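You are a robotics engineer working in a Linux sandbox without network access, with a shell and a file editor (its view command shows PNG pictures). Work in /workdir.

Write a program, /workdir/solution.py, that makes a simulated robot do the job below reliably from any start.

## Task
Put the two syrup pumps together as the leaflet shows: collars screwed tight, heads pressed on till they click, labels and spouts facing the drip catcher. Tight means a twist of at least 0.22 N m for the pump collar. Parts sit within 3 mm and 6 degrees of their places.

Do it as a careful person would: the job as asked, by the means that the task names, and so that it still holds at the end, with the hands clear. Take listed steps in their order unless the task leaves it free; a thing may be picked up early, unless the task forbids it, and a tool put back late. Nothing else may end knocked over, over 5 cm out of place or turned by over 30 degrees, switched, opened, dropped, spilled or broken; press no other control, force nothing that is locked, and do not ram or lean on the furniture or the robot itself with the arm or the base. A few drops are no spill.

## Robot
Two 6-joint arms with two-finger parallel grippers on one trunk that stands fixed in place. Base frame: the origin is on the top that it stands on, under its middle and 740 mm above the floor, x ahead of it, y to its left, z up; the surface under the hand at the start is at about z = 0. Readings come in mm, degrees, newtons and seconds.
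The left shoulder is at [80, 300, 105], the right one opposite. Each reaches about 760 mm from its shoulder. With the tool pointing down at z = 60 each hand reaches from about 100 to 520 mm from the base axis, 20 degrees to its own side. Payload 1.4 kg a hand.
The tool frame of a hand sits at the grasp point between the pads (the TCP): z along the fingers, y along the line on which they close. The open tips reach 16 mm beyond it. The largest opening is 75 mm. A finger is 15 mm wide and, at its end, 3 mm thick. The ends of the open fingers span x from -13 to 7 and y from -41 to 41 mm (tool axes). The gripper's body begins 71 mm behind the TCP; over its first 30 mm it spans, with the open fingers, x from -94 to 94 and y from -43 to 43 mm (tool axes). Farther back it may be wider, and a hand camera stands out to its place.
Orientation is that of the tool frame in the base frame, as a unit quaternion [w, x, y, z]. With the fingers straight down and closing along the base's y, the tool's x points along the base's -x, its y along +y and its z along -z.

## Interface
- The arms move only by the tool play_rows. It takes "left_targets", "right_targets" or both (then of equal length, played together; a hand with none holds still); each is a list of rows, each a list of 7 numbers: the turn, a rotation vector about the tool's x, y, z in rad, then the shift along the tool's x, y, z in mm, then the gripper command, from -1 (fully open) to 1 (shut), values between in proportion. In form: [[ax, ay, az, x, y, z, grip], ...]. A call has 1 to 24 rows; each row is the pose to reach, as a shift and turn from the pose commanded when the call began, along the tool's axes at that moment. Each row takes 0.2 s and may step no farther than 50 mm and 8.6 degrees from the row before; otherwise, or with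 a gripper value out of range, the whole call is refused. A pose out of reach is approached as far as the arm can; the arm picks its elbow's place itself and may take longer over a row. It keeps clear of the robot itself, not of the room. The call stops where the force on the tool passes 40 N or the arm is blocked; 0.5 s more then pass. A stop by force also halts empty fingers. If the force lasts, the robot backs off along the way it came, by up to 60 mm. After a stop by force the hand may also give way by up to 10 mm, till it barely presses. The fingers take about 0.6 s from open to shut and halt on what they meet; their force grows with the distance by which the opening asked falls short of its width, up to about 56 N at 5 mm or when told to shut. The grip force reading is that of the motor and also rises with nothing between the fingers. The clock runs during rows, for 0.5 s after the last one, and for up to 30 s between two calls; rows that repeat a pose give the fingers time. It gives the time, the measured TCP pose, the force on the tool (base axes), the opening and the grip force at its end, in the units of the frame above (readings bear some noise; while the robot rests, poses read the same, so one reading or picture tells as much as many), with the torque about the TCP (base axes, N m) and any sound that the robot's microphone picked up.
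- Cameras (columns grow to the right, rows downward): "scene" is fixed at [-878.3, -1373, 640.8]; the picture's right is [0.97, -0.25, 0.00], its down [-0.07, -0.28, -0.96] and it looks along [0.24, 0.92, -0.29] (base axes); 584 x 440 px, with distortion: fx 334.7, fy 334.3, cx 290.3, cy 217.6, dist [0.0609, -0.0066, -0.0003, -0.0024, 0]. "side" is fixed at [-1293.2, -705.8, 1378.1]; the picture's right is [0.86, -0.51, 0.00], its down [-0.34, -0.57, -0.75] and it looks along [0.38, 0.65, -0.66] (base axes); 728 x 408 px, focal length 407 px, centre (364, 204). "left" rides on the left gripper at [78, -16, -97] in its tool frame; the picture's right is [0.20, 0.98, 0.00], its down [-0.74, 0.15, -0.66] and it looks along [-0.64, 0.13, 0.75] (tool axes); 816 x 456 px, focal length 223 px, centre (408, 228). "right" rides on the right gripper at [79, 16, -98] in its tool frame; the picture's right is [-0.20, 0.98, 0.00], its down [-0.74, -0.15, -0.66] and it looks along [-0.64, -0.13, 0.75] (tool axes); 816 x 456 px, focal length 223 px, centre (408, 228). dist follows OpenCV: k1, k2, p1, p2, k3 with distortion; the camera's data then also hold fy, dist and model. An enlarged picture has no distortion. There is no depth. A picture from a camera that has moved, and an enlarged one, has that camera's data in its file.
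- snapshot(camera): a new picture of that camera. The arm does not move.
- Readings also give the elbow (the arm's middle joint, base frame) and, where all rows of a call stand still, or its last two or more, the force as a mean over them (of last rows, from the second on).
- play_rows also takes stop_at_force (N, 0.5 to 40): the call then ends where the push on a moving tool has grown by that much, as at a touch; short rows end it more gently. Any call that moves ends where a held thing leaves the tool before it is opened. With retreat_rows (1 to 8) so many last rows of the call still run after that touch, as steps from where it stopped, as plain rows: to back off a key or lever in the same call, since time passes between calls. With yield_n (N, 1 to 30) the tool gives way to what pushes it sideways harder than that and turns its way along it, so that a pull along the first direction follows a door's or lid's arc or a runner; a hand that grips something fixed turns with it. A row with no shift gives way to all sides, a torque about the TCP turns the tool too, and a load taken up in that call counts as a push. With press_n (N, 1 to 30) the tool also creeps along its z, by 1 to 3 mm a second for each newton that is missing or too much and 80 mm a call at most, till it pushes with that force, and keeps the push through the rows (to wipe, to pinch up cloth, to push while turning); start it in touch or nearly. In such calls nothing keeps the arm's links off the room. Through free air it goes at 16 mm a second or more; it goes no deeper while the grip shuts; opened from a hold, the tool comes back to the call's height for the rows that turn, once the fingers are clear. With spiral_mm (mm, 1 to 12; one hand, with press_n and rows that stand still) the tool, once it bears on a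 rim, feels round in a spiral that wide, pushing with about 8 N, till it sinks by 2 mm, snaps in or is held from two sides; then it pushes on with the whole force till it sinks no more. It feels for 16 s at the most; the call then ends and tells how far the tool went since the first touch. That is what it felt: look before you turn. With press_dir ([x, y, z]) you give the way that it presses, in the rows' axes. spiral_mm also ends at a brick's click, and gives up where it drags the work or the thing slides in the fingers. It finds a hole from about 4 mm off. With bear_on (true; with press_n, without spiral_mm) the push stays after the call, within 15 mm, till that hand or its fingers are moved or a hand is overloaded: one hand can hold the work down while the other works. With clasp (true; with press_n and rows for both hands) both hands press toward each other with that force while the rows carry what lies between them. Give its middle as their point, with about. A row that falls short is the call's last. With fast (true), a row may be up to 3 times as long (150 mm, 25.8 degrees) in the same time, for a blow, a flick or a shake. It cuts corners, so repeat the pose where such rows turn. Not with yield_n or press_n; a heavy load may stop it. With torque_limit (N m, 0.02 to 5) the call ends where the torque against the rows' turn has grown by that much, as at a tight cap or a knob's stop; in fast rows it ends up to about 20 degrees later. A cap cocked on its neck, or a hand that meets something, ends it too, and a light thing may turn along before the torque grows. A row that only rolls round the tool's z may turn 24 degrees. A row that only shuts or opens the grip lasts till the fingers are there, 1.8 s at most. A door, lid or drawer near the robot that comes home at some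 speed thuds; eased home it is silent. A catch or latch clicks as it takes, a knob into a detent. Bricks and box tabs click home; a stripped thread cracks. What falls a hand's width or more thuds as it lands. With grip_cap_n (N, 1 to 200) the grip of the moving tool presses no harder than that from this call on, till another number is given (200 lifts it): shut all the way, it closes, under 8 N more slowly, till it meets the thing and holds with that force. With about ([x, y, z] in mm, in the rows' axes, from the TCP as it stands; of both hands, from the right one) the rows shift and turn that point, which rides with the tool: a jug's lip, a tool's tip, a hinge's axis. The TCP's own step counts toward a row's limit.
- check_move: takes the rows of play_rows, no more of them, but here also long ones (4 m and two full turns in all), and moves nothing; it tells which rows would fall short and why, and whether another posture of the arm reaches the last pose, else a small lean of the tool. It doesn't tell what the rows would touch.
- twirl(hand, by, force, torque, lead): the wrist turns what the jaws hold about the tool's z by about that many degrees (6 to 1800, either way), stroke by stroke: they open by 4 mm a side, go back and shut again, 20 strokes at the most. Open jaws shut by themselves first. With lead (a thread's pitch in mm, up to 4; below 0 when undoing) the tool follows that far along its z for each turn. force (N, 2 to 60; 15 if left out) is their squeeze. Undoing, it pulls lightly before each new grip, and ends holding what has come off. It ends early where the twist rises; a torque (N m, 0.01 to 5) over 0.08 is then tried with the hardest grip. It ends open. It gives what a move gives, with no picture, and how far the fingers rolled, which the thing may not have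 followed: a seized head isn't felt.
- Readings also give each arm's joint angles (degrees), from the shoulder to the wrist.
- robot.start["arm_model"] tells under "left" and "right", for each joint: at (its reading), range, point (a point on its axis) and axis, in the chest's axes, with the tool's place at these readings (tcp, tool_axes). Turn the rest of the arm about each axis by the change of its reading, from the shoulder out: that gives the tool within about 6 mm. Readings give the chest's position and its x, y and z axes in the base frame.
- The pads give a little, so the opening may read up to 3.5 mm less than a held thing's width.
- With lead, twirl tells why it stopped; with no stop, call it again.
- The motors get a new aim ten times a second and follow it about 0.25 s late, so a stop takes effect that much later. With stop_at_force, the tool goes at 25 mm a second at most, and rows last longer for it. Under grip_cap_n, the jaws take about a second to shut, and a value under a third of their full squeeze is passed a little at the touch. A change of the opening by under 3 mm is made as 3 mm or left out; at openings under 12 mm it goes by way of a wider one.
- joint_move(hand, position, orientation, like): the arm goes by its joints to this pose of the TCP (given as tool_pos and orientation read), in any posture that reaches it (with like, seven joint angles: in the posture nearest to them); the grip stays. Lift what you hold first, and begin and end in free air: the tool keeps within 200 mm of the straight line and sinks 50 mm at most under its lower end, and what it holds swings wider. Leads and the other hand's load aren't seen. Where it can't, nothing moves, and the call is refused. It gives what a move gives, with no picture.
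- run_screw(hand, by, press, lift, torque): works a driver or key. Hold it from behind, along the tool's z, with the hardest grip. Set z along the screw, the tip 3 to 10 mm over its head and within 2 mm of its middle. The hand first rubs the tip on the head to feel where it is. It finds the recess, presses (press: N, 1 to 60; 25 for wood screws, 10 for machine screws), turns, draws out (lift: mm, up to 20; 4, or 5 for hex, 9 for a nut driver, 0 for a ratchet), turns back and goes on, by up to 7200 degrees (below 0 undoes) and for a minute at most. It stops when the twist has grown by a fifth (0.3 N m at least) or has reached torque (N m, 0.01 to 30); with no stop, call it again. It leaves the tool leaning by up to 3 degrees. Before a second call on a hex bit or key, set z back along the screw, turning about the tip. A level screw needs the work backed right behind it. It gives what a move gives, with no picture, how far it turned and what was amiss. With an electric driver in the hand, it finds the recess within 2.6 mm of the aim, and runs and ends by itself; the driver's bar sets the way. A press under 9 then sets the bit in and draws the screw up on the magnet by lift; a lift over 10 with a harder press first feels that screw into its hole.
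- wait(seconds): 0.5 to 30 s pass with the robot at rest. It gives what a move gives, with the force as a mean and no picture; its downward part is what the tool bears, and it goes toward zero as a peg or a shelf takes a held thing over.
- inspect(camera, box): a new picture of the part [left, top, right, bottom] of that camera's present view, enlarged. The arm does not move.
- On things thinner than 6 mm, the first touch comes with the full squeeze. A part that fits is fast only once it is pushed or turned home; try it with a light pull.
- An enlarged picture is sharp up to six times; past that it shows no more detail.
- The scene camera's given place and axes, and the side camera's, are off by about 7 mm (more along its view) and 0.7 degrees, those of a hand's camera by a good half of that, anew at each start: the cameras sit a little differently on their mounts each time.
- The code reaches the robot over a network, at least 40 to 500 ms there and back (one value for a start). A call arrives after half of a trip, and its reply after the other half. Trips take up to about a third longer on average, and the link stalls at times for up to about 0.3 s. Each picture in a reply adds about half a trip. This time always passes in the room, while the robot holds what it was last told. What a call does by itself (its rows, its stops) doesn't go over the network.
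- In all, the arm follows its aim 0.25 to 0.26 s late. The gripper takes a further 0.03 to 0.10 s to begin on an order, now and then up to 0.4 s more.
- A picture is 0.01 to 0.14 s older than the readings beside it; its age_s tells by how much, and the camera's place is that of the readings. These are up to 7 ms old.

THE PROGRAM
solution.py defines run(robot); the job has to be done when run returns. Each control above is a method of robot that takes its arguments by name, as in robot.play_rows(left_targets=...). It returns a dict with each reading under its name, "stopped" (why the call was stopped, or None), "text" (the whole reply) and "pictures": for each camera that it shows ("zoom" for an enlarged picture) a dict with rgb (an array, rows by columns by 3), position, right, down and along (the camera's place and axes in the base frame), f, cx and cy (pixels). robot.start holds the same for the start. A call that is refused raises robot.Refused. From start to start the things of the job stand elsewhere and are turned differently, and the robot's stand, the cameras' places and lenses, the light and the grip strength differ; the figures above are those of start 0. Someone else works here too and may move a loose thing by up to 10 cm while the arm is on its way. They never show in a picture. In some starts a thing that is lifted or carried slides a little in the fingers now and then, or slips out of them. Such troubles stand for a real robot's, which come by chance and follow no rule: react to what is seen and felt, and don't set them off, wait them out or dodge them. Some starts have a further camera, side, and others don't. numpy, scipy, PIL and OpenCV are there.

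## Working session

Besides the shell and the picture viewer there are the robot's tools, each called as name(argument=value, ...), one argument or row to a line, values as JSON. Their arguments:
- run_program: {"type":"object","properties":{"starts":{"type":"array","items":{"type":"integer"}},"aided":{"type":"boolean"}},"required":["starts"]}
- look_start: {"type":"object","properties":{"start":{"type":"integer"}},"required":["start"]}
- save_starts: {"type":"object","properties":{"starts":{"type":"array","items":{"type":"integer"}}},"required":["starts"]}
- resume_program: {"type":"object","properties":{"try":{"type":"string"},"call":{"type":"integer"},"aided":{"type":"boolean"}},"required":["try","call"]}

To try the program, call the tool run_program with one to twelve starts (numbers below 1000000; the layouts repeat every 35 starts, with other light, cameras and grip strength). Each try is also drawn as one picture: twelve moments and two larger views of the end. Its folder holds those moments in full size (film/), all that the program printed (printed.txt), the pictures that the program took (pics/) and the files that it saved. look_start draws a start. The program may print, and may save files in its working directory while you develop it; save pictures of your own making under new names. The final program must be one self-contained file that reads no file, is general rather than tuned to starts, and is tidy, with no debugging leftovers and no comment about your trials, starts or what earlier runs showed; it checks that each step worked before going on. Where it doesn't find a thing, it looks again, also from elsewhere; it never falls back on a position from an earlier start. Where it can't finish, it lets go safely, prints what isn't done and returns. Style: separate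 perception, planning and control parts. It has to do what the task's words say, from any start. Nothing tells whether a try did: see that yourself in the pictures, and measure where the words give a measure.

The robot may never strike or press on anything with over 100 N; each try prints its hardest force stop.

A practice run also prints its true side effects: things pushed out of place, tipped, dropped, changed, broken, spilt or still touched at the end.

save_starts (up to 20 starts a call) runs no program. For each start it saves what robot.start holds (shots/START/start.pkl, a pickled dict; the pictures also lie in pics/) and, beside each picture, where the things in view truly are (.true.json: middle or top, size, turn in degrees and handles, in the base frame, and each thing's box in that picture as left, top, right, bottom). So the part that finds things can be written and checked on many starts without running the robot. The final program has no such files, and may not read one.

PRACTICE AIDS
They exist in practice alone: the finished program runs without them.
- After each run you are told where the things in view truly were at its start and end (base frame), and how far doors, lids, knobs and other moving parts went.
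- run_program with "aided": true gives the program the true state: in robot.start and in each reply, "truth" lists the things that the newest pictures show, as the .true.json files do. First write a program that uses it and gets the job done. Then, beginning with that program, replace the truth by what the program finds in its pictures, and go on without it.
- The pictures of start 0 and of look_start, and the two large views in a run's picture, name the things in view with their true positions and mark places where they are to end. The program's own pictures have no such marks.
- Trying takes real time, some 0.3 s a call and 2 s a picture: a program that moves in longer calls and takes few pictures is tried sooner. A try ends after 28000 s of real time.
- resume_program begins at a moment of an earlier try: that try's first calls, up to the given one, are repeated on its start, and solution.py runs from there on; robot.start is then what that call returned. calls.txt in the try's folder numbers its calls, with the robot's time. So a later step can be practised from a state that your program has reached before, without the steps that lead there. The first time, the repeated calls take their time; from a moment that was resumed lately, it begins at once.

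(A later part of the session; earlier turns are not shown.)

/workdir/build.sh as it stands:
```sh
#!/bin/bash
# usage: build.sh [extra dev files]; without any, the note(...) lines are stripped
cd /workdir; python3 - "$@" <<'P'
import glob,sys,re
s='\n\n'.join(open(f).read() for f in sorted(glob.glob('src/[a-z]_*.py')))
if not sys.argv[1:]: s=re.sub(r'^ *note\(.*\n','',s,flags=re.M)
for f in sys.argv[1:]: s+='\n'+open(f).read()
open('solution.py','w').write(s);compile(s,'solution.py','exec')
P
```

```bash
cd /workdir && cat src/m_skills.py src/f_scene.py; ./build.sh devlog.py; wc solution.py
```

```text
# ======================================================================================
# Control: picking and placing
# ======================================================================================

SQUEEZE = {"catcher": 25, "brown jar": 40, "honey jar": 40, "barrel": 25, "spring": 12, "plunger": 25, "collar": 35, "head": 35}


def grip(arm, thing, tool, hold):
    """Goes straight to a tool pose and shuts the fingers on a thing."""
    arm.line(tool, 8.0)
    arm.settle(tool)
    arm.shut(SQUEEZE[thing.kind])
    note('gripped %.1f of %.1f miss %.1f' % (arm.opening, hold.width, arm.miss(tool)))
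    if not -4.5 < arm.opening - hold.width < 2.5:
        raise Mislaid(thing, f"the fingers missed the {thing.kind}")


def release(arm, spare=SPARE_OPENING):
    arm.relax()
    arm.open(arm.opening + 2 + spare)


def approach(rig, thing, move):
    """Brings the open hand of a move near a thing, and measures the thing on the way; returns the arm."""
    arm, planned = rig.free_arm(move.hand), thing.middle
    arm.open(move.grasp.hold.width + SPARE_OPENING)
    rig.travel_to(arm, thing.pose @ move.grasp.pose @ shift(z=-APPROACH))
    if not rig.measure(arm, thing).shown:
        raise Mislaid(thing, f"the {thing.kind} isn't where it was")
    if norm(thing.middle - planned) > 14:
        raise Setback(f"the {thing.kind} has been moved")
    arm.settle(thing.pose @ move.grasp.pose @ shift(z=-APPROACH / 2), 1.5)
    if rig.measure(arm, thing, 1.0, 1.0).refuted:
        raise Mislaid(thing, f"the {thing.kind} isn't where it was")
    return arm


def take(rig, thing, move):
    """Takes hold of a thing with the grasp of a move; returns the arm."""
    arm = approach(rig, thing, move)
    grip(arm, thing, thing.pose @ move.grasp.pose, move.grasp.hold)
    arm.held, arm.hold, arm.load = thing, move.grasp.hold, inverse(arm.tool) @ thing.pose
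    return arm


def lift(rig, arm):
    arm.line(moved(arm.tool, UP * lift_to_free(rig.scene, arm.held)), 8.0)
    rig.measure_held(arm)


def carry(rig, arm, place):
    """Brings the held thing over a place; returns the pose that the thing is to have there."""
    thing = arm.held
    grasps = alike_grasps(thing.kind, Grasp(inverse(arm.load), arm.hold))
    tool = Planner(rig.scene, rig.models, thing, grasps).best_tool(place, arm.hand)
    if tool is None:
        raise Unreachable(f"the {thing.kind} can't be put down as it is held")
    rig.travel_to(arm, moved(tool, UP * place.rise))
    return tool @ arm.load


def set_down(rig, arm, place):
    """Puts the held thing on the table."""
    thing, goal = arm.held, carry(rig, arm, place)
    rig.measure_held(arm)
    arm.settle(moved(goal, UP * 10) @ inverse(arm.load), 1.5)
    arm.lower(moved(goal, UP * -8) @ inverse(arm.load), 1.5, steered=12)
    release(arm)
    thing.pose = goal
    rig.withdraw(arm)
    if not rig.confirm(thing).shown:
        raise Mislaid(thing, f"the {thing.kind} didn't stay where it was put")


def put_aside(rig, arm):
    """Puts the held thing on the nearest free spot that suits the way it is held, else down where it is."""
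    thing = arm.held
    arm.relax()
    with suppress(Unreachable):
        lift(rig, arm)
    for turning in (False, True):
        spots = itertools.islice(Planner(rig.scene, rig.models, thing).free_spots(turning), 120)
        for spot in sorted(spots, key=lambda spot: norm((spot.pose - thing.pose)[:2, 3])):
            with suppress(Unreachable):
                return set_down(rig, arm, spot)
    with suppress(Unreachable):
        arm.lower(moved(arm.tool, UP * -thing.points[:, 2].min()), 1.5, step=6.0)
    release(arm)
    raise Mislaid(thing, f"there was no good place to put the {thing.kind} down")


def choose_move(rig, thing, goal, shunned):
    """The next move toward a goal; it is added to the shunned ones, in case it goes wrong."""
    planner = Planner(rig.scene, rig.models, thing)
    for _ in range(8):
        move = planner.next_move(goal, shunned)
        if move is None:
            break
        shunned.append(move)
        if planner.can_carry(move, rig.parked_bodies(OTHER[move.hand])):
            return move
    raise Setback(f"there is no way to bring the {thing.kind} to its place")


def bring(rig, thing, goal, shunned):
    """Brings a thing over its place in the assembly; returns the arm and the pose that the thing is to have."""
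    for _ in range(5):
        if thing.is_standing_jar and not thing.label_known:
            rig.read_label(thing)
        move = choose_move(rig, thing, goal, shunned)
        note('move %s %s tilt %.0f final %s' % (thing.kind, move.hand, lean_of(move.grasp.pose @ pose(TOOL_DOWN)), move.place.final))
        arm = take(rig, thing, move)
        lift(rig, arm)
        if move.place.final:
            return arm, carry(rig, arm, goal)
        set_down(rig, arm, move.place)
        shunned.pop()
    raise Setback(f"there is no good grasp to fit the {thing.kind} with")
# ======================================================================================
# Perception: the things on the table
# ======================================================================================

JARS = ("brown jar", "honey jar")
LEAST_SHARE = 0.68


@dataclass(eq=False)
class Thing(Body):
    """A body of a known kind.

    fitted: it has reached its place in the assembly. label_known: its frame has the label on the -y side.
    """
    kind: str
    fitted: bool = False
    label_known: bool = False

    @property
    def is_tumbled(self):
        return abs(lean_of(self.pose) - LOOKS[self.kind].tilts[0]) > 10

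    @property
    def is_standing_jar(self):
        return self.kind in JARS and not self.is_tumbled


def heading_axes(frame):
    """Axes whose z is vertical and whose x is the level direction across the frame's z."""
    across = np.cross(UP, frame[:3, 2]) if 20 < lean_of(frame) < 160 else frame[:3, 0] * (1, 1, 0)
    return np.column_stack([unit(across), np.cross(UP, unit(across)), UP])


def loose_freedom(thing, spread, height, lean):
    """Likely motions of a thing that rests near its pose: spread and height in mm, lean in degrees."""
    lying, is_round = 20 < lean_of(thing.pose) < 160, LOOKS[thing.kind].period == 0
    spin = 0.0 if is_round and not lying else min(np.degrees(1.3 * spread / thing.shape.radius), 10)
    return freedom([lean, 0.0 if is_round and lying else lean, spin], [spread, spread, height], heading_axes(thing.pose))


def overlap(first, second):
    """How deep the first body reaches into the second, taken without its hollows."""
    if norm(first.middle - second.middle) > first.shape.radius + second.shape.radius:
        return 0.0
    points = apply(inverse(second.pose), np.vstack([first.points, first.middle]))
    return -min(solid.distance(points).min() for solid in second.shape.solids)


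def nearest_views(views, body, count):
    showing = [view for view in views if view.inside(*view.project(body.middle), border=-20)]
    return sorted(showing, key=lambda view: norm(view.eye - body.middle) / view.focal)[:count]


def label_votes(jar, views, occluders):
    """For each of a jar's four sides: how much of it the views show, and how much of that shows a label's edge."""
    spots = np.array([[(x, LABEL[0, 1], edge + way * step) for x in np.linspace(-15, 15, 8)
                       for edge, way in ((LABEL[0, 2], 1), (LABEL[2, 2], -1))] for step in (5.0, -6.0)])
    votes = np.zeros((4, 2))
    for side, view in itertools.product(range(4), views):
        frame = jar.pose @ pose(turn(2, 90 * side))
        points = apply(frame, spots.reshape(-1, 3))
        pixels, depth = view.project(points)
        seen = view.inside(pixels, depth)
        for other in (*view.own_hand(), *view.robot, *occluders):
            seen[seen] = ~other.hides(points[seen], view.eye, 3.0)
        seen, facing = seen.reshape(2, -1).all(0), -frame[:3, 1] @ unit(view.eye - points.mean(0))
        if facing > 0.15 and seen.sum() > 3:
            column, row = np.round(pixels.reshape(2, -1, 2)[:, seen]).astype(int).transpose(2, 0, 1)
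            within, beside = smoothed(view, 1)[row, column, 2] + 6
            weight = seen.mean() * min(facing * view.focal / depth.mean() * 4, 1) ** 2
            votes[side] += weight * np.array([1, np.mean(within > 1.6 * beside)])
    return votes


class Scene:
    """All that is known to be on the table.

    lost: things whose places aren't known any more. unsure: regions to keep out of till they are found.
    """

    def __init__(self):
        self.things, self.lost, self.unsure, self.clutter, self.extent = [], [], [], None, None

    def of(self, *kinds):
        return [thing for thing in self.things if thing.kind in kinds]

    def others(self, *things):
        return [other for other in self.things if other not in things]

    def obstacles(self, *without):
        return self.others(*without) + ROBOT_BASE + self.unsure + ([self.clutter] if self.clutter else [])

    def missing(self):
        return [kind for kind in ("stand", *HOLDS) if len(self.of(kind)) < LOOKS[kind].count]

    def move(self, thing, frame):
        """Gives a thing a new pose; what has been fitted to the stand goes along with it."""
        for part in self.things if thing.kind == "stand" else ():
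            if part.fitted:
                part.pose = frame @ inverse(thing.pose) @ part.pose
        thing.pose = frame

    def forget(self, thing):
        if thing in self.things:
            self.things.remove(thing)
            self.lost.append(thing)

    def _add(self, found):
        """Takes in a thing that was found, as one that had been lost if there is one of its kind."""
        for thing in [thing for thing in self.lost if thing.kind == found.kind][:1]:
            self.lost.remove(thing)
            self.move(thing, found.pose)
            found, thing.label_known = thing, False
        self.things.append(found)
        if self.clutter:
            local = Body(found.shape, inverse(self.clutter.pose) @ found.pose)
            self.clutter.shape = self.clutter.shape.without([local])

    def evidence(self, views, area=WORK_AREA):
        evidence = Evidence(views, self.of("leaflet", *JARS), area)
        for thing in self.things:
            evidence.explain(thing)
        return evidence

    def _guesses(self, kind, evidence, tilts):
        guesses = [guess for tilt in tilts for guess in evidence.candidates(kind, tilt, 4 + 3 * LOOKS[kind].count)]
        if kind == "plunger":
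            sockets = [drainer.pose @ shift(DRAINER_SOCKET_X, 0, DRAINER_FLOOR) for drainer in self.of("drainer")]
            guesses = [(0.5, socket) for socket in sockets] + [
                guess for guess in guesses if all(norm((guess[1] - socket)[:2, 3]) > 20 for socket in sockets)]
        return [(score, Thing(SHAPES[kind], frame, kind)) for score, frame in sorted(guesses, key=lambda guess: -guess[0])]

    def _refined(self, guess, views, any_way_up):
        """The guess fitted to the views, and its support as a share of what is usual."""
        look, views = LOOKS[guess.kind], nearest_views(views, guess, 9)
        height, lean = {"barrel": (4, 5), "head": (5, 3)}.get(guess.kind, (2.5, 0.3))
        if any_way_up and guess.kind in HOLDS:
            height, lean = height + RANDOM.uniform(0, 6), lean + RANDOM.uniform(0, 9)
        for spread, needed in ((np.clip(guess.shape.radius / 10, 4, 12), 0.55), (3, 0)):
            fit = fit_pose(guess, loose_freedom(guess, spread, height, lean), views, self.things, most=100)
            guess, support = replace(guess, pose=fit.pose), fit.support / look.support * (fit.seen > 30)
            if support < needed:
                break
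        return guess, support

    def _has_room(self, thing, others):
        nested = (("plunger", "drainer"), ("drainer", "plunger"))
        return all(overlap(thing, other) < 4 and norm(thing.middle - other.middle) > 10 for other in others
                   if (thing.kind, other.kind) not in nested and not (thing.kind == "stand" and other.fitted))

    def _best_apart(self, found, count):
        """The best of the found things that leave room for each other and for the known ones."""
        chosen = []
        for _, support, thing in sorted(found, key=lambda entry: -entry[0]):
            if support > LEAST_SHARE and len(chosen) < count and self._has_room(thing, self.things + [c for _, c in chosen]):
                chosen.append((support, thing))
        return chosen

    def _search(self, kind, evidence, views, any_way_up):
        """Adds the things of a kind that are missing, as far as the views show them."""
        look, missing, found = LOOKS[kind], LOOKS[kind].count - len(self.of(kind)), []
        guesses = self._guesses(kind, evidence, look.tilts if any_way_up else look.tilts[:1])
        for attempt, share in enumerate((0, 1 / 2, 1 / 4, 3 / 4, 0, 1 / 2)):
            for score, guess in guesses:
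                spin = share * (720 if guess.is_tumbled and kind in JARS else look.period)
                jitter = RANDOM.normal(size=6) * (0, 0, 3, 2, 2, 0) * attempt + (0, 0, spin, 0, 0, 0)
                pivot = guess.pose[:3, 3] if kind == "head" else guess.middle
                thing, support = self._refined(replace(guess, pose=displaced(guess.pose, pivot, jitter)), views, any_way_up)
                found.append((support + 0.6 * score, support, thing))
            chosen = self._best_apart(found, missing)
            sure = [thing for support, thing in chosen if support > 1]
            if kind == "leaflet" or (len(sure) == missing and kind not in JARS):
                break
            guesses = guesses[:1] if sure and kind in JARS else [
                (score, guess) for score, guess in guesses if score > 0.5 * guesses[0][0]
                and all(norm(guess.middle - thing.middle) > thing.shape.radius for thing in sure)]
        for support, thing in chosen:
            note('found %s s%.2f lean %.0f at %s' % (kind, support, lean_of(thing.pose), thing.middle))
            self._add(thing)
            evidence.explain(thing)

    def take_stock(self, kinds, views, area=WORK_AREA, any_way_up=False):
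        """Searches the views for the things of some kinds that are missing."""
        evidence = self.evidence(views, area)
        for kind in kinds:
            if len(self.of(kind)) < LOOKS[kind].count:
                self._search(kind, evidence, views, any_way_up)

    def _is_gone(self, thing, views):
        fit = fit_pose(thing, loose_freedom(thing, 3, 2.5, 1.5), nearest_views(views, thing, 6), self.others(thing), most=100)
        return fit.seen > 50 and fit.support < 0.8 * LOOKS[thing.kind].support

    def update(self, views, area):
        """Brings what is known of an area up to date with new views."""
        doubted = [thing for thing in self.of(*list(LOOKS)[1:]) if not thing.fitted
                   and (np.clip(thing.middle[:2], *area) == thing.middle[:2]).all() and self._is_gone(thing, views)]
        for thing in doubted:
            self.forget(thing)
        note('doubted %s' % [thing.kind for thing in doubted])
        self.take_stock(list(LOOKS)[1:], views, area, any_way_up=True)
        for thing in doubted:
            if thing in self.lost and self._has_room(thing, self.things):
                self.lost.remove(thing)
                self.things.append(thing)
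        for jar in self.of(*JARS):
            self.face_label(jar, views)
        self.unsure = []

    def face_label(self, jar, views):
        """Turns a jar's frame so that the label is on its -y side; tells whether that side is known."""
        if not jar.label_known:
            seen, labelled = label_votes(jar, views, self.others(jar)).T
            scores = np.minimum(seen, 1.5) * (labelled / (seen + 1e-6) - 0.45)
            second, first = np.argsort(scores)[-2:]
            note('label %s %s %s' % (jar.kind, seen, labelled))
            if scores[first] - scores[second] > 0.3:
                jar.pose, jar.label_known = jar.pose @ pose(turn(2, 90 * first)), True
        return jar.label_known

    def table_level(self, views):
        """How high some views place the feet of the known things."""
        fits = [fit_pose(thing, loose_freedom(thing, 3, 3, 0.3), nearest_views(views, thing, 6), self.others(thing))
                for thing in self.of(*JARS, "drainer", "stand", "catcher")]
        return np.median([0.0] + [fit.pose[2, 3] for fit in fits if fit.support > 0.35 and fit.seen > 100])

    def map_the_rest(self, views):
        """Notes what else lies about, and how far the parts are spread over the table."""
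        self.clutter = self.evidence(views).clutter()
        places = np.array([thing.middle[:2] for thing in self.things if thing.kind in HOLDS] + [[150, 0], [400, 0]])
        self.extent = np.array([[120, places[:, 1].min()], [min(places[:, 0].max(), 520), places[:, 1].max()]])
  2756  15730 138578 solution.py
```

run_program(
  starts=[35,36,37,38,39,40,41,42,43,44,45,46],
  aided=true,
)

```text
start 35: the program ran to its end; ended at 1437 s after 946 calls; force stops 0; side effects: none; picture: runs/018_start35/film.png
truly, at the start (base frame, mm): syrup stand middle [319.0, 16.0, 24.0], turned -95.0 degrees; drip catcher middle [195.0, 30.0, 9.0], turned -90.0 degrees; brown sugar jar middle [358.0, 180.0, 67.0], turned 85.0 degrees; pump barrel middle [145.0, 167.0, 11.0], turned -90.0 degrees; pump spring middle [339.0, 267.0, 15.0], turned 7.0 degrees; honey jar middle [545.0, -31.0, 67.0], turned -38.0 degrees; pump barrel middle [187.0, -313.0, 11.0], turned 109.0 degrees; pump plunger middle [290.0, -187.0, 46.0], turned -83.0 degrees; pump collar middle [30.0, 138.0, 16.0], turned 128.0 degrees; pump head middle [270.0, 194.0, 14.0], turned -111.0 degrees; pump collar middle [127.0, 34.0, 16.0], turned -169.0 degrees; pump head middle [404.0, -179.0, 14.0], turned 84.0 degrees; leaflet middle [532.0, 250.0, 133.0], turned -89.0 degrees; parts drainer middle [294.0, -215.0, 24.0], turned -83.0 degrees; parts drainer middle [235.0, 313.0, 24.0], turned -84.0 degrees; rice box cover middle [363.0, -500.0, 18.0], turned -90.0 degrees
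truly, at the end (base frame, mm): syrup stand middle [319.0, 16.0, 24.0], turned -95.0 degrees; drip catcher middle [288.0, 19.0, 17.0], turned -95.0 degrees; brown sugar jar middle [353.0, 59.0, 75.0], turned -97.0 degrees; pump barrel middle [352.0, 59.0, 90.0], turned 127.0 degrees; pump spring middle [353.0, 59.0, 107.0], turned 38.0 degrees; pump plunger middle [352.0, 59.0, 159.0], turned 179.0 degrees; honey jar middle [345.0, -33.0, 75.0], turned -95.0 degrees; pump barrel middle [344.0, -33.0, 91.0], turned 93.0 degrees; pump plunger middle [344.0, -33.0, 160.0], turned -27.0 degrees; pump collar middle [30.0, 138.0, 16.0], turned 128.0 degrees; pump head middle [270.0, 194.0, 14.0], turned -111.0 degrees; pump collar middle [353.0, 59.0, 146.0], turned 105.0 degrees; pump head middle [404.0, -179.0, 14.0], turned 84.0 degrees; long divider middle [231.0, -500.0, 24.0], turned -90.0 degrees; short divider middle [195.0, -500.0, 24.0], turned -90.0 degrees; short divider middle [159.0, -500.0, 24.0], turned -90.0 degrees
Setback: the left arm was held up: a pose was out of reach.
Setback: the right arm was held up: a pose was out of reach.
Setback: the left arm was held up: a pose was out of reach.
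Setback: the left arm was held up: a pose was out of reach.
Setback: the left arm was held up: a pose was out of reach.
Setback: the left arm was held up: a pose was out of reach.
Setback: the right arm was held up: a pose was out of reach.
Setback: the right arm was held up: a pose was out of reach.
Not done: fit the collar of the honey jar; tighten the collar of the honey jar; fit the head of the brown jar; fit the head of the honey jar; set the head of the brown jar right; set the head of the honey jar right; take the hands clear.

start 36: the program ran to its end; ended at 2087 s after 1378 calls; force stops 0; side effects: none; picture: runs/018_start36/film.png
truly, at the start (base frame, mm): syrup stand middle [500.0, -159.0, 24.0], turned 9.0 degrees; drip catcher middle [287.0, -76.0, 9.0], turned 170.0 degrees; brown sugar jar middle [173.0, 96.0, 67.0], turned -126.0 degrees; pump barrel middle [347.0, 237.0, 14.0], turned 91.0 degrees; pump spring middle [364.0, 24.0, 15.0], turned 170.0 degrees; pump plunger middle [307.0, 218.0, 46.0], turned -85.0 degrees; honey jar middle [483.0, -324.0, 67.0], turned 110.0 degrees; pump barrel middle [188.0, -190.0, 11.0], turned -50.0 degrees; pump spring middle [370.0, -222.0, 15.0], turned -3.0 degrees; pump plunger middle [295.0, -242.0, 46.0], turned -90.0 degrees; pump collar middle [402.0, 312.0, 16.0], turned 72.0 degrees; pump head middle [205.0, 360.0, 14.0], turned 173.0 degrees; pump collar middle [366.0, -309.0, 16.0], turned -176.0 degrees; pump head middle [399.0, 115.0, 14.0], turned 40.0 degrees; parts drainer middle [295.0, -270.0, 24.0], turned -90.0 degrees; parts drainer middle [305.0, 246.0, 24.0], turned -85.0 degrees
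truly, at the end (base frame, mm): syrup stand middle [500.0, -159.0, 24.0], turned 9.0 degrees; drip catcher middle [504.0, -189.0, 17.0], turned -171.0 degrees; brown sugar jar middle [450.0, -136.0, 75.0], turned 7.0 degrees; pump barrel middle [541.0, -122.0, 90.0], turned 28.0 degrees; pump spring middle [540.0, -122.0, 107.0], turned -179.0 degrees; pump plunger middle [541.0, -123.0, 159.0], turned -171.0 degrees; honey jar middle [541.0, -123.0, 75.0], turned 8.0 degrees; pump barrel middle [450.0, -136.0, 90.0], turned 87.0 degrees; pump collar middle [541.0, -123.0, 146.0], turned -23.0 degrees; pump head middle [544.0, -145.0, 199.0], turned 8.0 degrees; pump collar middle [450.0, -136.0, 146.0], turned 56.0 degrees; pump head middle [453.0, -159.0, 198.0], turned 9.0 degrees; short divider middle [209.0, -550.0, 24.0], turned -90.0 degrees; short divider middle [245.0, -550.0, 24.0], turned -90.0 degrees; long divider middle [281.0, -550.0, 24.0], turned -90.0 degrees
Both pumps are assembled.

start 37: the program ran to its end; ended at 82 s after 40 calls; force stops 0; side effects: none; picture: runs/018_start37/film.png
truly, at the start (base frame, mm): syrup stand middle [380.0, -29.0, 24.0], turned -87.0 degrees; drip catcher middle [112.0, -49.0, 9.0], turned -87.0 degrees; brown sugar jar middle [407.0, 130.0, 67.0], turned 164.0 degrees; pump barrel middle [278.0, 212.0, 14.0], turned -61.0 degrees; pump plunger middle [320.0, 198.0, 46.0], turned -92.0 degrees; honey jar middle [503.0, -178.0, 67.0], turned -176.0 degrees; pump barrel middle [208.0, -223.0, 14.0], turned -95.0 degrees; pump spring middle [339.0, -199.0, 15.0], turned 175.0 degrees; pump plunger middle [262.0, -271.0, 46.0], turned -84.0 degrees; pump collar middle [434.0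, 325.0, 16.0], turned -74.0 degrees; pump head middle [271.0, 31.0, 14.0], turned 167.0 degrees; pump collar middle [626.0, -171.0, 16.0], turned 7.0 degrees; pump head middle [423.0, -320.0, 14.0], turned 70.0 degrees; parts drainer middle [321.0, 226.0, 24.0], turned -92.0 degrees; parts drainer middle [264.0, -299.0, 24.0], turned -84.0 degrees; leaflet middle [598.0, 156.0, 133.0], turned -88.0 degrees
truly, at the end (base frame, mm): syrup stand middle [380.0, -29.0, 24.0], turned -87.0 degrees; drip catcher middle [112.0, -49.0, 9.0], turned -87.0 degrees; brown sugar jar middle [407.0, 130.0, 67.0], turned 164.0 degrees; pump barrel middle [278.0, 212.0, 14.0], turned -61.0 degrees; honey jar middle [503.0, -178.0, 67.0], turned -176.0 degrees; pump barrel middle [208.0, -223.0, 14.0], turned -95.0 degrees; pump plunger middle [262.0, -271.0, 46.0], turned -84.0 degrees; pump collar middle [434.0, 325.0, 16.0], turned -74.0 degrees; pump head middle [271.0, 31.0, 14.0], turned 167.0 degrees; pump collar middle [626.0, -171.0, 16.0], turned 7.0 degrees; pump head middle [423.0, -320.0, 14.0], turned 70.0 degrees; short divider middle [245.0, -550.0, 24.0], turned -90.0 degrees; short divider middle [209.0, -550.0, 24.0], turned -90.0 degrees; long divider middle [281.0, -550.0, 24.0], turned -90.0 degrees; divider stand middle [245.0, -550.0, 9.0], turned -90.0 degrees
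Setback: there is no way to bring the catcher to its place.
Setback: there is no way to bring the catcher to its place.
Setback: there is no way to bring the catcher to its place.
Setback: there is no way to bring the catcher to its place.
Setback: there is no way to bring the catcher to its place.
Setback: there is no way to bring the catcher to its place.
Setback: there is no way to bring the catcher to its place.
Not done: put the drip catcher in its tray; fit the brown jar; fit the honey jar; fit the barrel of the brown jar; fit the barrel of the honey jar; fit the spring of the brown jar; fit the spring of the honey jar; fit the plunger of the brown jar; fit the plunger of the honey jar; fit the collar of the brown jar; tighten the collar of the brown jar; fit the collar of the honey jar; tighten the collar of the honey jar; fit the head of the brown jar; fit the head of the honey jar; set the head of the brown jar right; set the head of the honey jar right; take the hands clear.

start 38: the program ran to its end; ended at 2090 s after 1258 calls; force stops 0; side effects: none; picture: runs/018_start38/film.png
truly, at the start (base frame, mm): syrup stand middle [376.0, -27.0, 24.0], turned -92.0 degrees; drip catcher middle [177.0, 72.0, 9.0], turned 178.0 degrees; brown sugar jar middle [164.0, 210.0, 67.0], turned -69.0 degrees; pump barrel middle [376.0, 260.0, 11.0], turned -21.0 degrees; pump plunger middle [295.0, 202.0, 46.0], turned -90.0 degrees; honey jar middle [543.0, -102.0, 67.0], turned -50.0 degrees; pump barrel middle [125.0, -129.0, 11.0], turned 166.0 degrees; pump plunger middle [307.0, -231.0, 46.0], turned -85.0 degrees; pump collar middle [424.0, 123.0, 16.0], turned -90.0 degrees; pump head middle [182.0, 334.0, 14.0], turned 121.0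 degrees; pump collar middle [453.0, -173.0, 16.0], turned 172.0 degrees; pump head middle [183.0, -246.0, 14.0], turned -93.0 degrees; parts drainer middle [310.0, -259.0, 24.0], turned -85.0 degrees; parts drainer middle [295.0, 230.0, 24.0], turned -90.0 degrees; leaflet middle [604.0, 180.0, 133.0], turned -90.0 degrees; rice box cover middle [413.0, -550.0, 18.0], turned -90.0 degrees
truly, at the end (base frame, mm): syrup stand middle [376.0, -27.0, 24.0], turned -92.0 degrees; drip catcher middle [346.0, -25.0, 17.0], turned -92.0 degrees; brown sugar jar middle [257.0, 79.0, 37.0], turned 33.0 degrees; pump barrel middle [248.0, 94.0, 33.0], turned 51.0 degrees; pump plunger middle [295.0, 202.0, 46.0], turned -90.0 degrees; honey jar middle [405.0, -74.0, 75.0], turned -92.0 degrees; pump barrel middle [406.0, 18.0, 75.0], turned 127.0 degrees; pump plunger middle [307.0, -231.0, 46.0], turned -85.0 degrees; pump collar middle [424.0, 123.0, 16.0], turned -90.0 degrees; pump head middle [182.0, 334.0, 14.0], turned 121.0 degrees; pump collar middle [453.0, -173.0, 16.0], turned 172.0 degrees; pump head middle [183.0, -246.0, 14.0], turned -93.0 degrees; short divider middle [209.0, -550.0, 24.0], turned -90.0 degrees; short divider middle [245.0, -550.0, 24.0], turned -90.0 degrees; long divider middle [281.0, -550.0, 24.0], turned -90.0 degrees
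Setback: the barrel hasn't gone all the way in.
Setback: the barrel doesn't go in.
Setback: the barrel didn't stay where it was put.
Setback: no barrel can be found.
Setback: no barrel can be found.
Setback: no barrel can be found.
Setback: no barrel can be found.
Setback: no barrel can be found.
Setback: no barrel can be found.
Setback: no barrel can be found.
Not done: fit the barrel of the honey jar; fit the spring of the brown jar; fit the spring of the honey jar; fit the plunger of the brown jar; fit the plunger of the honey jar; fit the collar of the brown jar; tighten the collar of the brown jar; fit the collar of the honey jar; tighten the collar of the honey jar; fit the head of the brown jar; fit the head of the honey jar; set the head of the brown jar right; set the head of the honey jar right; take the hands clear.

start 39: the program ran to its end; ended at 1828 s after 1259 calls; force stops 0; side effects: none; picture: runs/018_start39/film.png
truly, at the start (base frame, mm): syrup stand middle [395.0, 391.0, 24.0], turned -102.0 degrees; drip catcher middle [262.0, 420.0, 9.0], turned -88.0 degrees; brown sugar jar middle [448.0, 537.0, 67.0], turned 93.0 degrees; pump barrel middle [144.0, 504.0, 11.0], turned 30.0 degrees; pump spring middle [437.0, 649.0, 15.0], turned -42.0 degrees; pump plunger middle [363.0, 590.0, 46.0], turned -90.0 degrees; honey jar middle [570.0, 303.0, 67.0], turned 114.0 degrees; pump barrel middle [113.0, 2.0, 11.0], turned -38.0 degrees; pump collar middle [225.0, 691.0, 16.0], turned -104.0 degrees; pump head middle [292.0, 733.0, 14.0], turned -12.0 degrees; pump collar middle [485.0, 69.0, 16.0], turned 72.0 degrees; pump head middle [181.0, 207.0, 14.0], turned -9.0 degrees; lacquer rice box middle [375.0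, -435.0, 25.0], turned -90.0 degrees; rice box cover middle [413.0, -150.0, 18.0], turned -90.0 degrees; long divider middle [281.0, -150.0, 24.0], turned -90.0 degrees; parts drainer middle [363.0, 618.0, 24.0], turned -90.0 degrees
truly, at the end (base frame, mm): syrup stand middle [395.0, 391.0, 24.0], turned -102.0 degrees; drip catcher middle [365.0, 398.0, 17.0], turned -102.0 degrees; brown sugar jar middle [435.0, 430.0, 75.0], turned -104.0 degrees; pump barrel middle [434.0, 430.0, 90.0], turned 172.0 degrees; honey jar middle [415.0, 340.0, 75.0], turned -104.0 degrees; pump barrel middle [415.0, 340.0, 90.0], turned 100.0 degrees; pump plunger middle [414.0, 340.0, 159.0], turned -74.0 degrees; pump collar middle [435.0, 430.0, 146.0], turned -10.0 degrees; pump head middle [412.0, 434.0, 198.0], turned -102.0 degrees; pump collar middle [415.0, 340.0, 146.0], turned -31.0 degrees; pump head middle [392.0, 344.0, 198.0], turned -102.0 degrees
Setback: the fingers missed the spring.
Setback: the head isn't where it was.
Both pumps are assembled.

start 40: the program ran to its end; ended at 1837 s after 1138 calls; force stops 0; side effects: none; picture: runs/018_start40/film.png
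truly, at the start (base frame, mm): syrup stand middle [371.0, 226.0, 24.0], turned 3.0 degrees; drip catcher middle [140.0, 137.0, 9.0], turned -159.0 degrees; brown sugar jar middle [152.0, 406.0, 67.0], turned -76.0 degrees; pump barrel middle [233.0, 306.0, 11.0], turned -7.0 degrees; pump plunger middle [295.0, 402.0, 46.0], turned -90.0 degrees; honey jar middle [431.0, -92.0, 67.0], turned -11.0 degrees; pump barrel middle [514.0, 30.0, 11.0], turned 88.0 degrees; pump spring middle [355.0, -31.0, 15.0], turned -150.0 degrees; pump plunger middle [295.0, -42.0, 46.0], turned -90.0 degrees; pump collar middle [452.0, 468.0, 16.0], turned 87.0 degrees; pump head middle [162.0, 256.0, 14.0], turned -1.0 degrees; pump collar middle [638.0, 10.0, 16.0], turned 83.0 degrees; pump head middle [144.0, -72.0, 14.0], turned 41.0 degrees; rice box cover middle [413.0, -350.0, 18.0], turned -90.0 degrees; long divider middle [281.0, -350.0, 24.0], turned -90.0 degrees; short divider middle [245.0, -350.0, 24.0], turned -90.0 degrees
truly, at the end (base frame, mm): syrup stand middle [372.0, 226.0, 24.0], turned 3.0 degrees; drip catcher middle [374.0, 195.0, 17.0], turned 3.0 degrees; brown sugar jar middle [325.0, 254.0, 75.0], turned 1.0 degrees; pump barrel middle [325.0, 254.0, 90.0], turned 53.0 degrees; pump plunger middle [325.0, 253.0, 159.0], turned -52.0 degrees; honey jar middle [416.0, 258.0, 75.0], turned 1.0 degrees; pump barrel middle [417.0, 258.0, 90.0], turned 156.0 degrees; pump spring middle [326.0, 255.0, 107.0], turned -44.0 degrees; pump plunger middle [417.0, 258.0, 159.0], turned 30.0 degrees; pump collar middle [325.0, 254.0, 146.0], turned -167.0 degrees; pump head middle [327.0, 231.0, 199.0], turned 4.0 degrees; pump collar middle [416.0, 258.0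, 146.0], turned -157.0 degrees; pump head middle [116.0, -108.0, 14.0], turned -152.0 degrees; short divider middle [245.0, -350.0, 24.0], turned -90.0 degrees; short divider middle [209.0, -350.0, 24.0], turned -90.0 degrees; long divider middle [281.0, -350.0, 24.0], turned -90.0 degrees
Setback: the head isn't where it was.
Setback: there is no way to bring the head to its place.
Setback: there is no way to bring the head to its place.
Setback: there is no way to bring the head to its place.
Setback: there is no way to bring the head to its place.
Setback: there is no way to bring the head to its place.
Setback: there is no way to bring the head to its place.
Not done: fit the head of the honey jar; set the head of the brown jar right; set the head of the honey jar right; take the hands clear.

start 41: the program ran to its end; ended at 1723 s after 1319 calls; force stops 0; side effects: none; picture: runs/018_start41/film.png
truly, at the start (base frame, mm): syrup stand middle [370.0, -20.0, 24.0], turned -88.0 degrees; drip catcher middle [178.0, 14.0, 9.0], turned -173.0 degrees; brown sugar jar middle [383.0, 164.0, 67.0], turned -115.0 degrees; pump barrel middle [150.0, 139.0, 11.0], turned 27.0 degrees; pump spring middle [364.0, 313.0, 15.0], turned -163.0 degrees; pump plunger middle [295.0, 202.0, 46.0], turned -90.0 degrees; honey jar middle [415.0, -239.0, 67.0], turned 6.0 degrees; pump barrel middle [174.0, -273.0, 11.0], turned 174.0 degrees; pump spring middle [429.0, -141.0, 15.0], turned 38.0 degrees; pump plunger middle [299.0, -221.0, 46.0], turned -92.0 degrees; pump collar middle [415.0, 307.0, 16.0], turned -85.0 degrees; pump head middle [183.0, 258.0, 14.0], turned -91.0 degrees; pump collar middle [406.0, -328.0, 16.0], turned 56.0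 degrees; pump head middle [136.0, -133.0, 14.0], turned -135.0 degrees; parts drainer middle [299.0, -248.0, 24.0], turned -92.0 degrees; parts drainer middle [295.0, 230.0, 24.0], turned -90.0 degrees
truly, at the end (base frame, mm): syrup stand middle [370.0, -20.0, 24.0], turned -88.0 degrees; drip catcher middle [340.0, -21.0, 17.0], turned -88.0 degrees; brown sugar jar middle [399.0, 27.0, 75.0], turned -89.0 degrees; pump spring middle [402.0, -64.0, 107.0], turned 178.0 degrees; pump plunger middle [398.0, 27.0, 159.0], turned -120.0 degrees; honey jar middle [402.0, -65.0, 75.0], turned -89.0 degrees; pump barrel middle [402.0, -65.0, 90.0], turned 86.0 degrees; pump plunger middle [402.0, -64.0, 159.0], turned -54.0 degrees; pump collar middle [399.0, 27.0, 146.0], turned -4.0 degrees; pump head middle [379.0, -65.0, 198.0], turned -88.0 degrees; pump collar middle [402.0, -65.0, 146.0], turned -26.0 degrees; pump head middle [375.0, 26.0, 198.0], turned -87.0 degrees; short divider middle [209.0, -550.0, 24.0], turned -90.0 degrees; short divider middle [245.0, -550.0, 24.0], turned -90.0 degrees; long divider middle [281.0, -550.0, 24.0], turned -90.0 degrees; divider stand middle [245.0, -550.0, 9.0], turned -90.0 degrees
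Both pumps are assembled.

start 42: the program ran to its end; ended at 1782 s after 1263 calls; force stops 0; side effects: none; picture: runs/018_start42/film.png
truly, at the start (base frame, mm): syrup stand middle [318.0, 121.0, 24.0], turned 3.0 degrees; drip catcher middle [147.0, 103.0, 9.0], turned -108.0 degrees; brown sugar jar middle [424.0, 516.0, 67.0], turned 58.0 degrees; pump barrel middle [410.0, 394.0, 11.0], turned -151.0 degrees; pump spring middle [467.0, 129.0, 15.0], turned -90.0 degrees; pump plunger middle [295.0, 352.0, 46.0], turned -90.0 degrees; honey jar middle [374.0, -17.0, 67.0], turned 62.0 degrees; pump barrel middle [610.0, -75.0, 11.0], turned -82.0 degrees; pump collar middle [145.0, 320.0, 16.0], turned 12.0 degrees; pump head middle [175.0, 515.0, 14.0], turned -1.0 degrees; pump collar middle [494.0, -217.0, 16.0], turned 145.0 degrees; pump head middle [257.0, -6.0, 14.0], turned -23.0 degrees; rice box cover middle [413.0, -400.0, 18.0], turned -90.0 degrees; parts drainer middle [295.0, 380.0, 24.0], turned -90.0 degrees; long divider middle [281.0, -400.0, 24.0], turned -90.0 degrees; leaflet middle [595.0, 303.0, 133.0], turned -89.0 degrees
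truly, at the end (base frame, mm): syrup stand middle [318.0, 121.0, 24.0], turned 3.0 degrees; drip catcher middle [320.0, 91.0, 17.0], turned -177.0 degrees; brown sugar jar middle [270.0, 149.0, 75.0], turned 1.0 degrees; pump barrel middle [270.0, 149.0, 90.0], turned 7.0 degrees; pump plunger middle [271.0, 149.0, 159.0], turned 173.0 degrees; honey jar middle [363.0, 152.0, 75.0], turned 3.0 degrees; pump barrel middle [363.0, 152.0, 90.0], turned 163.0 degrees; pump plunger middle [363.0, 152.0, 159.0], turned -127.0 degrees; pump collar middle [270.0, 149.0, 146.0], turned -119.0 degrees; pump head middle [364.0, 130.0, 198.0], turned 2.0 degrees; pump collar middle [363.0, 152.0, 146.0], turned 81.0 degrees; pump head middle [272.0, 126.0, 198.0], turned 3.0 degrees; short divider middle [209.0, -400.0, 24.0], turned -90.0 degrees; short divider middle [245.0, -400.0, 24.0], turned -90.0 degrees; long divider middle [281.0, -400.0, 24.0], turned -90.0 degrees
Both pumps are assembled.

start 43: the program ran to its end; ended at 1797 s after 1128 calls; force stops 0; side effects: none; picture: runs/018_start43/film.png
truly, at the start (base frame, mm): syrup stand middle [391.0, 204.0, 24.0], turned -96.0 degrees; drip catcher middle [234.0, 172.0, 9.0], turned 70.0 degrees; brown sugar jar middle [389.0, 465.0, 67.0], turned -141.0 degrees; pump barrel middle [175.0, 494.0, 19.0], turned 118.0 degrees; pump plunger middle [225.0, 411.0, 46.0], turned -75.0 degrees; honey jar middle [492.0, 2.0, 67.0], turned 104.0 degrees; pump barrel middle [341.0, -139.0, 15.0], turned -45.0 degrees; pump spring middle [410.0, 45.0, 15.0], turned -160.0 degrees; pump collar middle [394.0, 563.0, 16.0], turned -20.0 degrees; pump head middle [472.0, 501.0, 14.0], turned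 -11.0 degrees; pump collar middle [545.0, -148.0, 16.0], turned 92.0 degrees; pump head middle [116.0, 33.0, 14.0], turned 116.0 degrees; rice box cover middle [413.0, -350.0, 18.0], turned -90.0 degrees; parts drainer middle [218.0, 438.0, 24.0], turned -75.0 degrees; long divider middle [281.0, -350.0, 24.0], turned -90.0 degrees; short divider middle [245.0, -350.0, 24.0], turned -90.0 degrees
truly, at the end (base frame, mm): syrup stand middle [391.0, 204.0, 24.0], turned -97.0 degrees; drip catcher middle [361.0, 208.0, 17.0], turned -97.0 degrees; brown sugar jar middle [426.0, 246.0, 75.0], turned -98.0 degrees; pump barrel middle [426.0, 245.0, 90.0], turned -179.0 degrees; pump spring middle [425.0, 245.0, 107.0], turned -29.0 degrees; pump plunger middle [425.0, 246.0, 159.0], turned 154.0 degrees; honey jar middle [416.0, 155.0, 75.0], turned -98.0 degrees; pump barrel middle [416.0, 155.0, 90.0], turned 96.0 degrees; pump spring middle [416.0, 156.0, 107.0], turned -140.0 degrees; pump plunger middle [416.0, 155.0, 159.0], turned -35.0 degrees; pump collar middle [426.0, 246.0, 146.0], turned 167.0 degrees; pump head middle [403.0, 248.0, 198.0], turned -97.0 degrees; pump collar middle [416.0, 155.0, 146.0], turned -97.0 degrees; pump head middle [394.0, 158.0, 198.0], turned -96.0 degrees; short divider middle [245.0, -350.0, 24.0], turned -90.0 degrees; short divider middle [209.0, -350.0, 24.0], turned -90.0 degrees
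Setback: the spring slipped out of the fingers.
Both pumps are assembled.

start 44: the program ran to its end; ended at 2131 s after 1240 calls; force stops 0; side effects: none; picture: runs/018_start44/film.png
truly, at the start (base frame, mm): syrup stand middle [408.0, 6.0, 24.0], turned -90.0 degrees; drip catcher middle [202.0, -86.0, 9.0], turned -1.0 degrees; brown sugar jar middle [374.0, 172.0, 67.0], turned 90.0 degrees; pump barrel middle [217.0, 44.0, 11.0], turned 82.0 degrees; honey jar middle [562.0, -174.0, 67.0], turned 170.0 degrees; pump barrel middle [192.0, -258.0, 11.0], turned -77.0 degrees; pump spring middle [508.0, -398.0, 15.0], turned -87.0 degrees; pump plunger middle [332.0, -250.0, 46.0], turned -103.0 degrees; pump collar middle [238.0, 402.0, 16.0], turned 123.0 degrees; pump head middle [387.0, 316.0, 14.0], turned 109.0 degrees; pump collar middle [472.0, -225.0, 16.0], turned -137.0 degrees; parts drainer middle [326.0, -278.0, 24.0], turned -103.0 degrees; parts drainer middle [285.0, 240.0, 24.0], turned -88.0 degrees; leaflet middle [608.0, 176.0, 133.0], turned -90.0 degrees; rice box cover middle [413.0, -550.0, 18.0], turned -90.0 degrees; long divider middle [281.0, -550.0, 24.0], turned -90.0 degrees
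truly, at the end (base frame, mm): syrup stand middle [408.0, 6.0, 24.0], turned -90.0 degrees; drip catcher middle [377.0, 7.0, 17.0], turned -90.0 degrees; brown sugar jar middle [438.0, 52.0, 75.0], turned -91.0 degrees; pump barrel middle [438.0, 52.0, 90.0], turned 64.0 degrees; pump spring middle [439.0, 53.0, 107.0], turned -86.0 degrees; pump plunger middle [438.0, 52.0, 159.0], turned -138.0 degrees; honey jar middle [438.0, -40.0, 75.0], turned -91.0 degrees; pump barrel middle [438.0, -39.0, 90.0], turned 117.0 degrees; pump spring middle [437.0, -39.0, 107.0], turned 66.0 degrees; pump plunger middle [437.0, -40.0, 159.0], turned -123.0 degrees; pump collar middle [438.0, -40.0, 146.0], turned -88.0 degrees; pump head middle [415.0, 52.0, 198.0], turned -91.0 degrees; pump collar middle [438.0, 52.0, 146.0], turned 51.0 degrees; pump head middle [415.0, -40.0, 198.0], turned -90.0 degrees; short divider middle [245.0, -550.0, 24.0], turned -90.0 degrees; short divider middle [209.0, -550.0, 24.0], turned -90.0 degrees
Setback: the right arm was held up: a pose was out of reach.
Both pumps are assembled.

start 45: the program ran to its end; ended at 1642 s after 1121 calls; force stops 0; side effects: none; picture: runs/018_start45/film.png
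truly, at the start (base frame, mm): syrup stand middle [368.0, 78.0, 24.0], turned -87.0 degrees; drip catcher middle [134.0, 101.0, 9.0], turned 34.0 degrees; brown sugar jar middle [459.0, 264.0, 67.0], turned -101.0 degrees; pump barrel middle [340.0, 317.0, 15.0], turned -82.0 degrees; honey jar middle [397.0, -90.0, 67.0], turned 12.0 degrees; pump barrel middle [452.0, -223.0, 11.0], turned -28.0 degrees; pump spring middle [459.0, -95.0, 15.0], turned -30.0 degrees; pump collar middle [341.0, 461.0, 16.0], turned -162.0 degrees; pump head middle [122.0, 404.0, 14.0], turned 162.0 degrees; pump collar middle [588.0, -116.0, 16.0], turned 105.0 degrees; pump head middle [136.0, -58.0, 14.0], turned -131.0 degrees; parts drainer middle [282.0, 307.0, 24.0], turned -88.0 degrees; rice box cover middle [413.0, -450.0, 18.0], turned -90.0 degrees; parts drainer middle [281.0, -187.0, 24.0], turned -91.0 degrees; leaflet middle [606.0, 300.0, 133.0], turned -91.0 degrees; long divider middle [281.0, -450.0, 24.0], turned -90.0 degrees
truly, at the end (base frame, mm): syrup stand middle [368.0, 79.0, 24.0], turned -87.0 degrees; drip catcher middle [336.0, 77.0, 17.0], turned 93.0 degrees; brown sugar jar middle [395.0, 126.0, 75.0], turned -88.0 degrees; pump barrel middle [395.0, 127.0, 90.0], turned 73.0 degrees; pump plunger middle [396.0, 126.0, 159.0], turned -152.0 degrees; honey jar middle [401.0, 34.0, 75.0], turned -88.0 degrees; pump barrel middle [401.0, 34.0, 90.0], turned 92.0 degrees; pump collar middle [401.0, 34.0, 146.0], turned -114.0 degrees; pump head middle [122.0, 404.0, 14.0], turned 162.0 degrees; pump collar middle [395.0, 126.0, 146.0], turned -124.0 degrees; pump head middle [373.0, 125.0, 198.0], turned -86.0 degrees; short divider middle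 [209.0, -450.0, 24.0], turned -90.0 degrees; short divider middle [245.0, -450.0, 24.0], turned -90.0 degrees; long divider middle [281.0, -450.0, 24.0], turned -90.0 degrees
Setback: the left arm was held up: a pose was out of reach.
Setback: the left arm was held up: a pose was out of reach.
Setback: the left arm was held up: a pose was out of reach.
Setback: the left arm was held up: a pose was out of reach.
Setback: the left arm was held up: a pose was out of reach.
Setback: the left arm was held up: a pose was out of reach.
Setback: the left arm was held up: a pose was out of reach.
Not done: fit the head of the honey jar; set the head of the brown jar right; set the head of the honey jar right; take the hands clear.

start 46: the program ran to its end; ended at 2018 s after 1166 calls; force stops 0; side effects: none; picture: runs/018_start46/film.png
truly, at the start (base frame, mm): syrup stand middle [369.0, 181.0, 24.0], turned 11.0 degrees; drip catcher middle [155.0, 141.0, 9.0], turned 2.0 degrees; brown sugar jar middle [139.0, 435.0, 67.0], turned 150.0 degrees; pump barrel middle [449.0, 542.0, 11.0], turned -145.0 degrees; pump spring middle [295.0, 302.0, 15.0], turned -90.0 degrees; pump plunger middle [310.0, 443.0, 46.0], turned -91.0 degrees; honey jar middle [529.0, -146.0, 67.0], turned 69.0 degrees; pump barrel middle [572.0, -5.0, 11.0], turned -106.0 degrees; pump spring middle [431.0, -138.0, 15.0], turned -73.0 degrees; pump collar middle [390.0, 521.0, 16.0], turned 106.0 degrees; pump head middle [190.0, 256.0, 14.0], turned 66.0 degrees; pump collar middle [144.0, -42.0, 16.0], turned 95.0 degrees; pump head middle [145.0, 57.0, 14.0], turned 172.0 degrees; rice box cover middle [413.0, -350.0, 18.0], turned -90.0 degrees; long divider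 middle [281.0, -350.0, 24.0], turned -90.0 degrees; short divider middle [245.0, -350.0, 24.0], turned -90.0 degrees
truly, at the end (base frame, mm): syrup stand middle [369.0, 181.0, 24.0], turned 11.0 degrees; drip catcher middle [375.0, 152.0, 17.0], turned 11.0 degrees; brown sugar jar middle [318.0, 202.0, 75.0], turned 10.0 degrees; pump barrel middle [408.0, 219.0, 90.0], turned 62.0 degrees; honey jar middle [409.0, 219.0, 75.0], turned 10.0 degrees; pump barrel middle [317.0, 201.0, 90.0], turned 123.0 degrees; pump plunger middle [409.0, 219.0, 159.0], turned 2.0 degrees; pump collar middle [409.0, 219.0, 146.0], turned -93.0 degrees; pump head middle [322.0, 179.0, 198.0], turned 11.0 degrees; pump collar middle [318.0, 202.0, 146.0], turned -43.0 degrees; pump head middle [413.0, 197.0, 198.0], turned 11.0 degrees
Setback: the collar isn't where it was.
Setback: the head can't be put down as it is held.
Both pumps are assembled.
```

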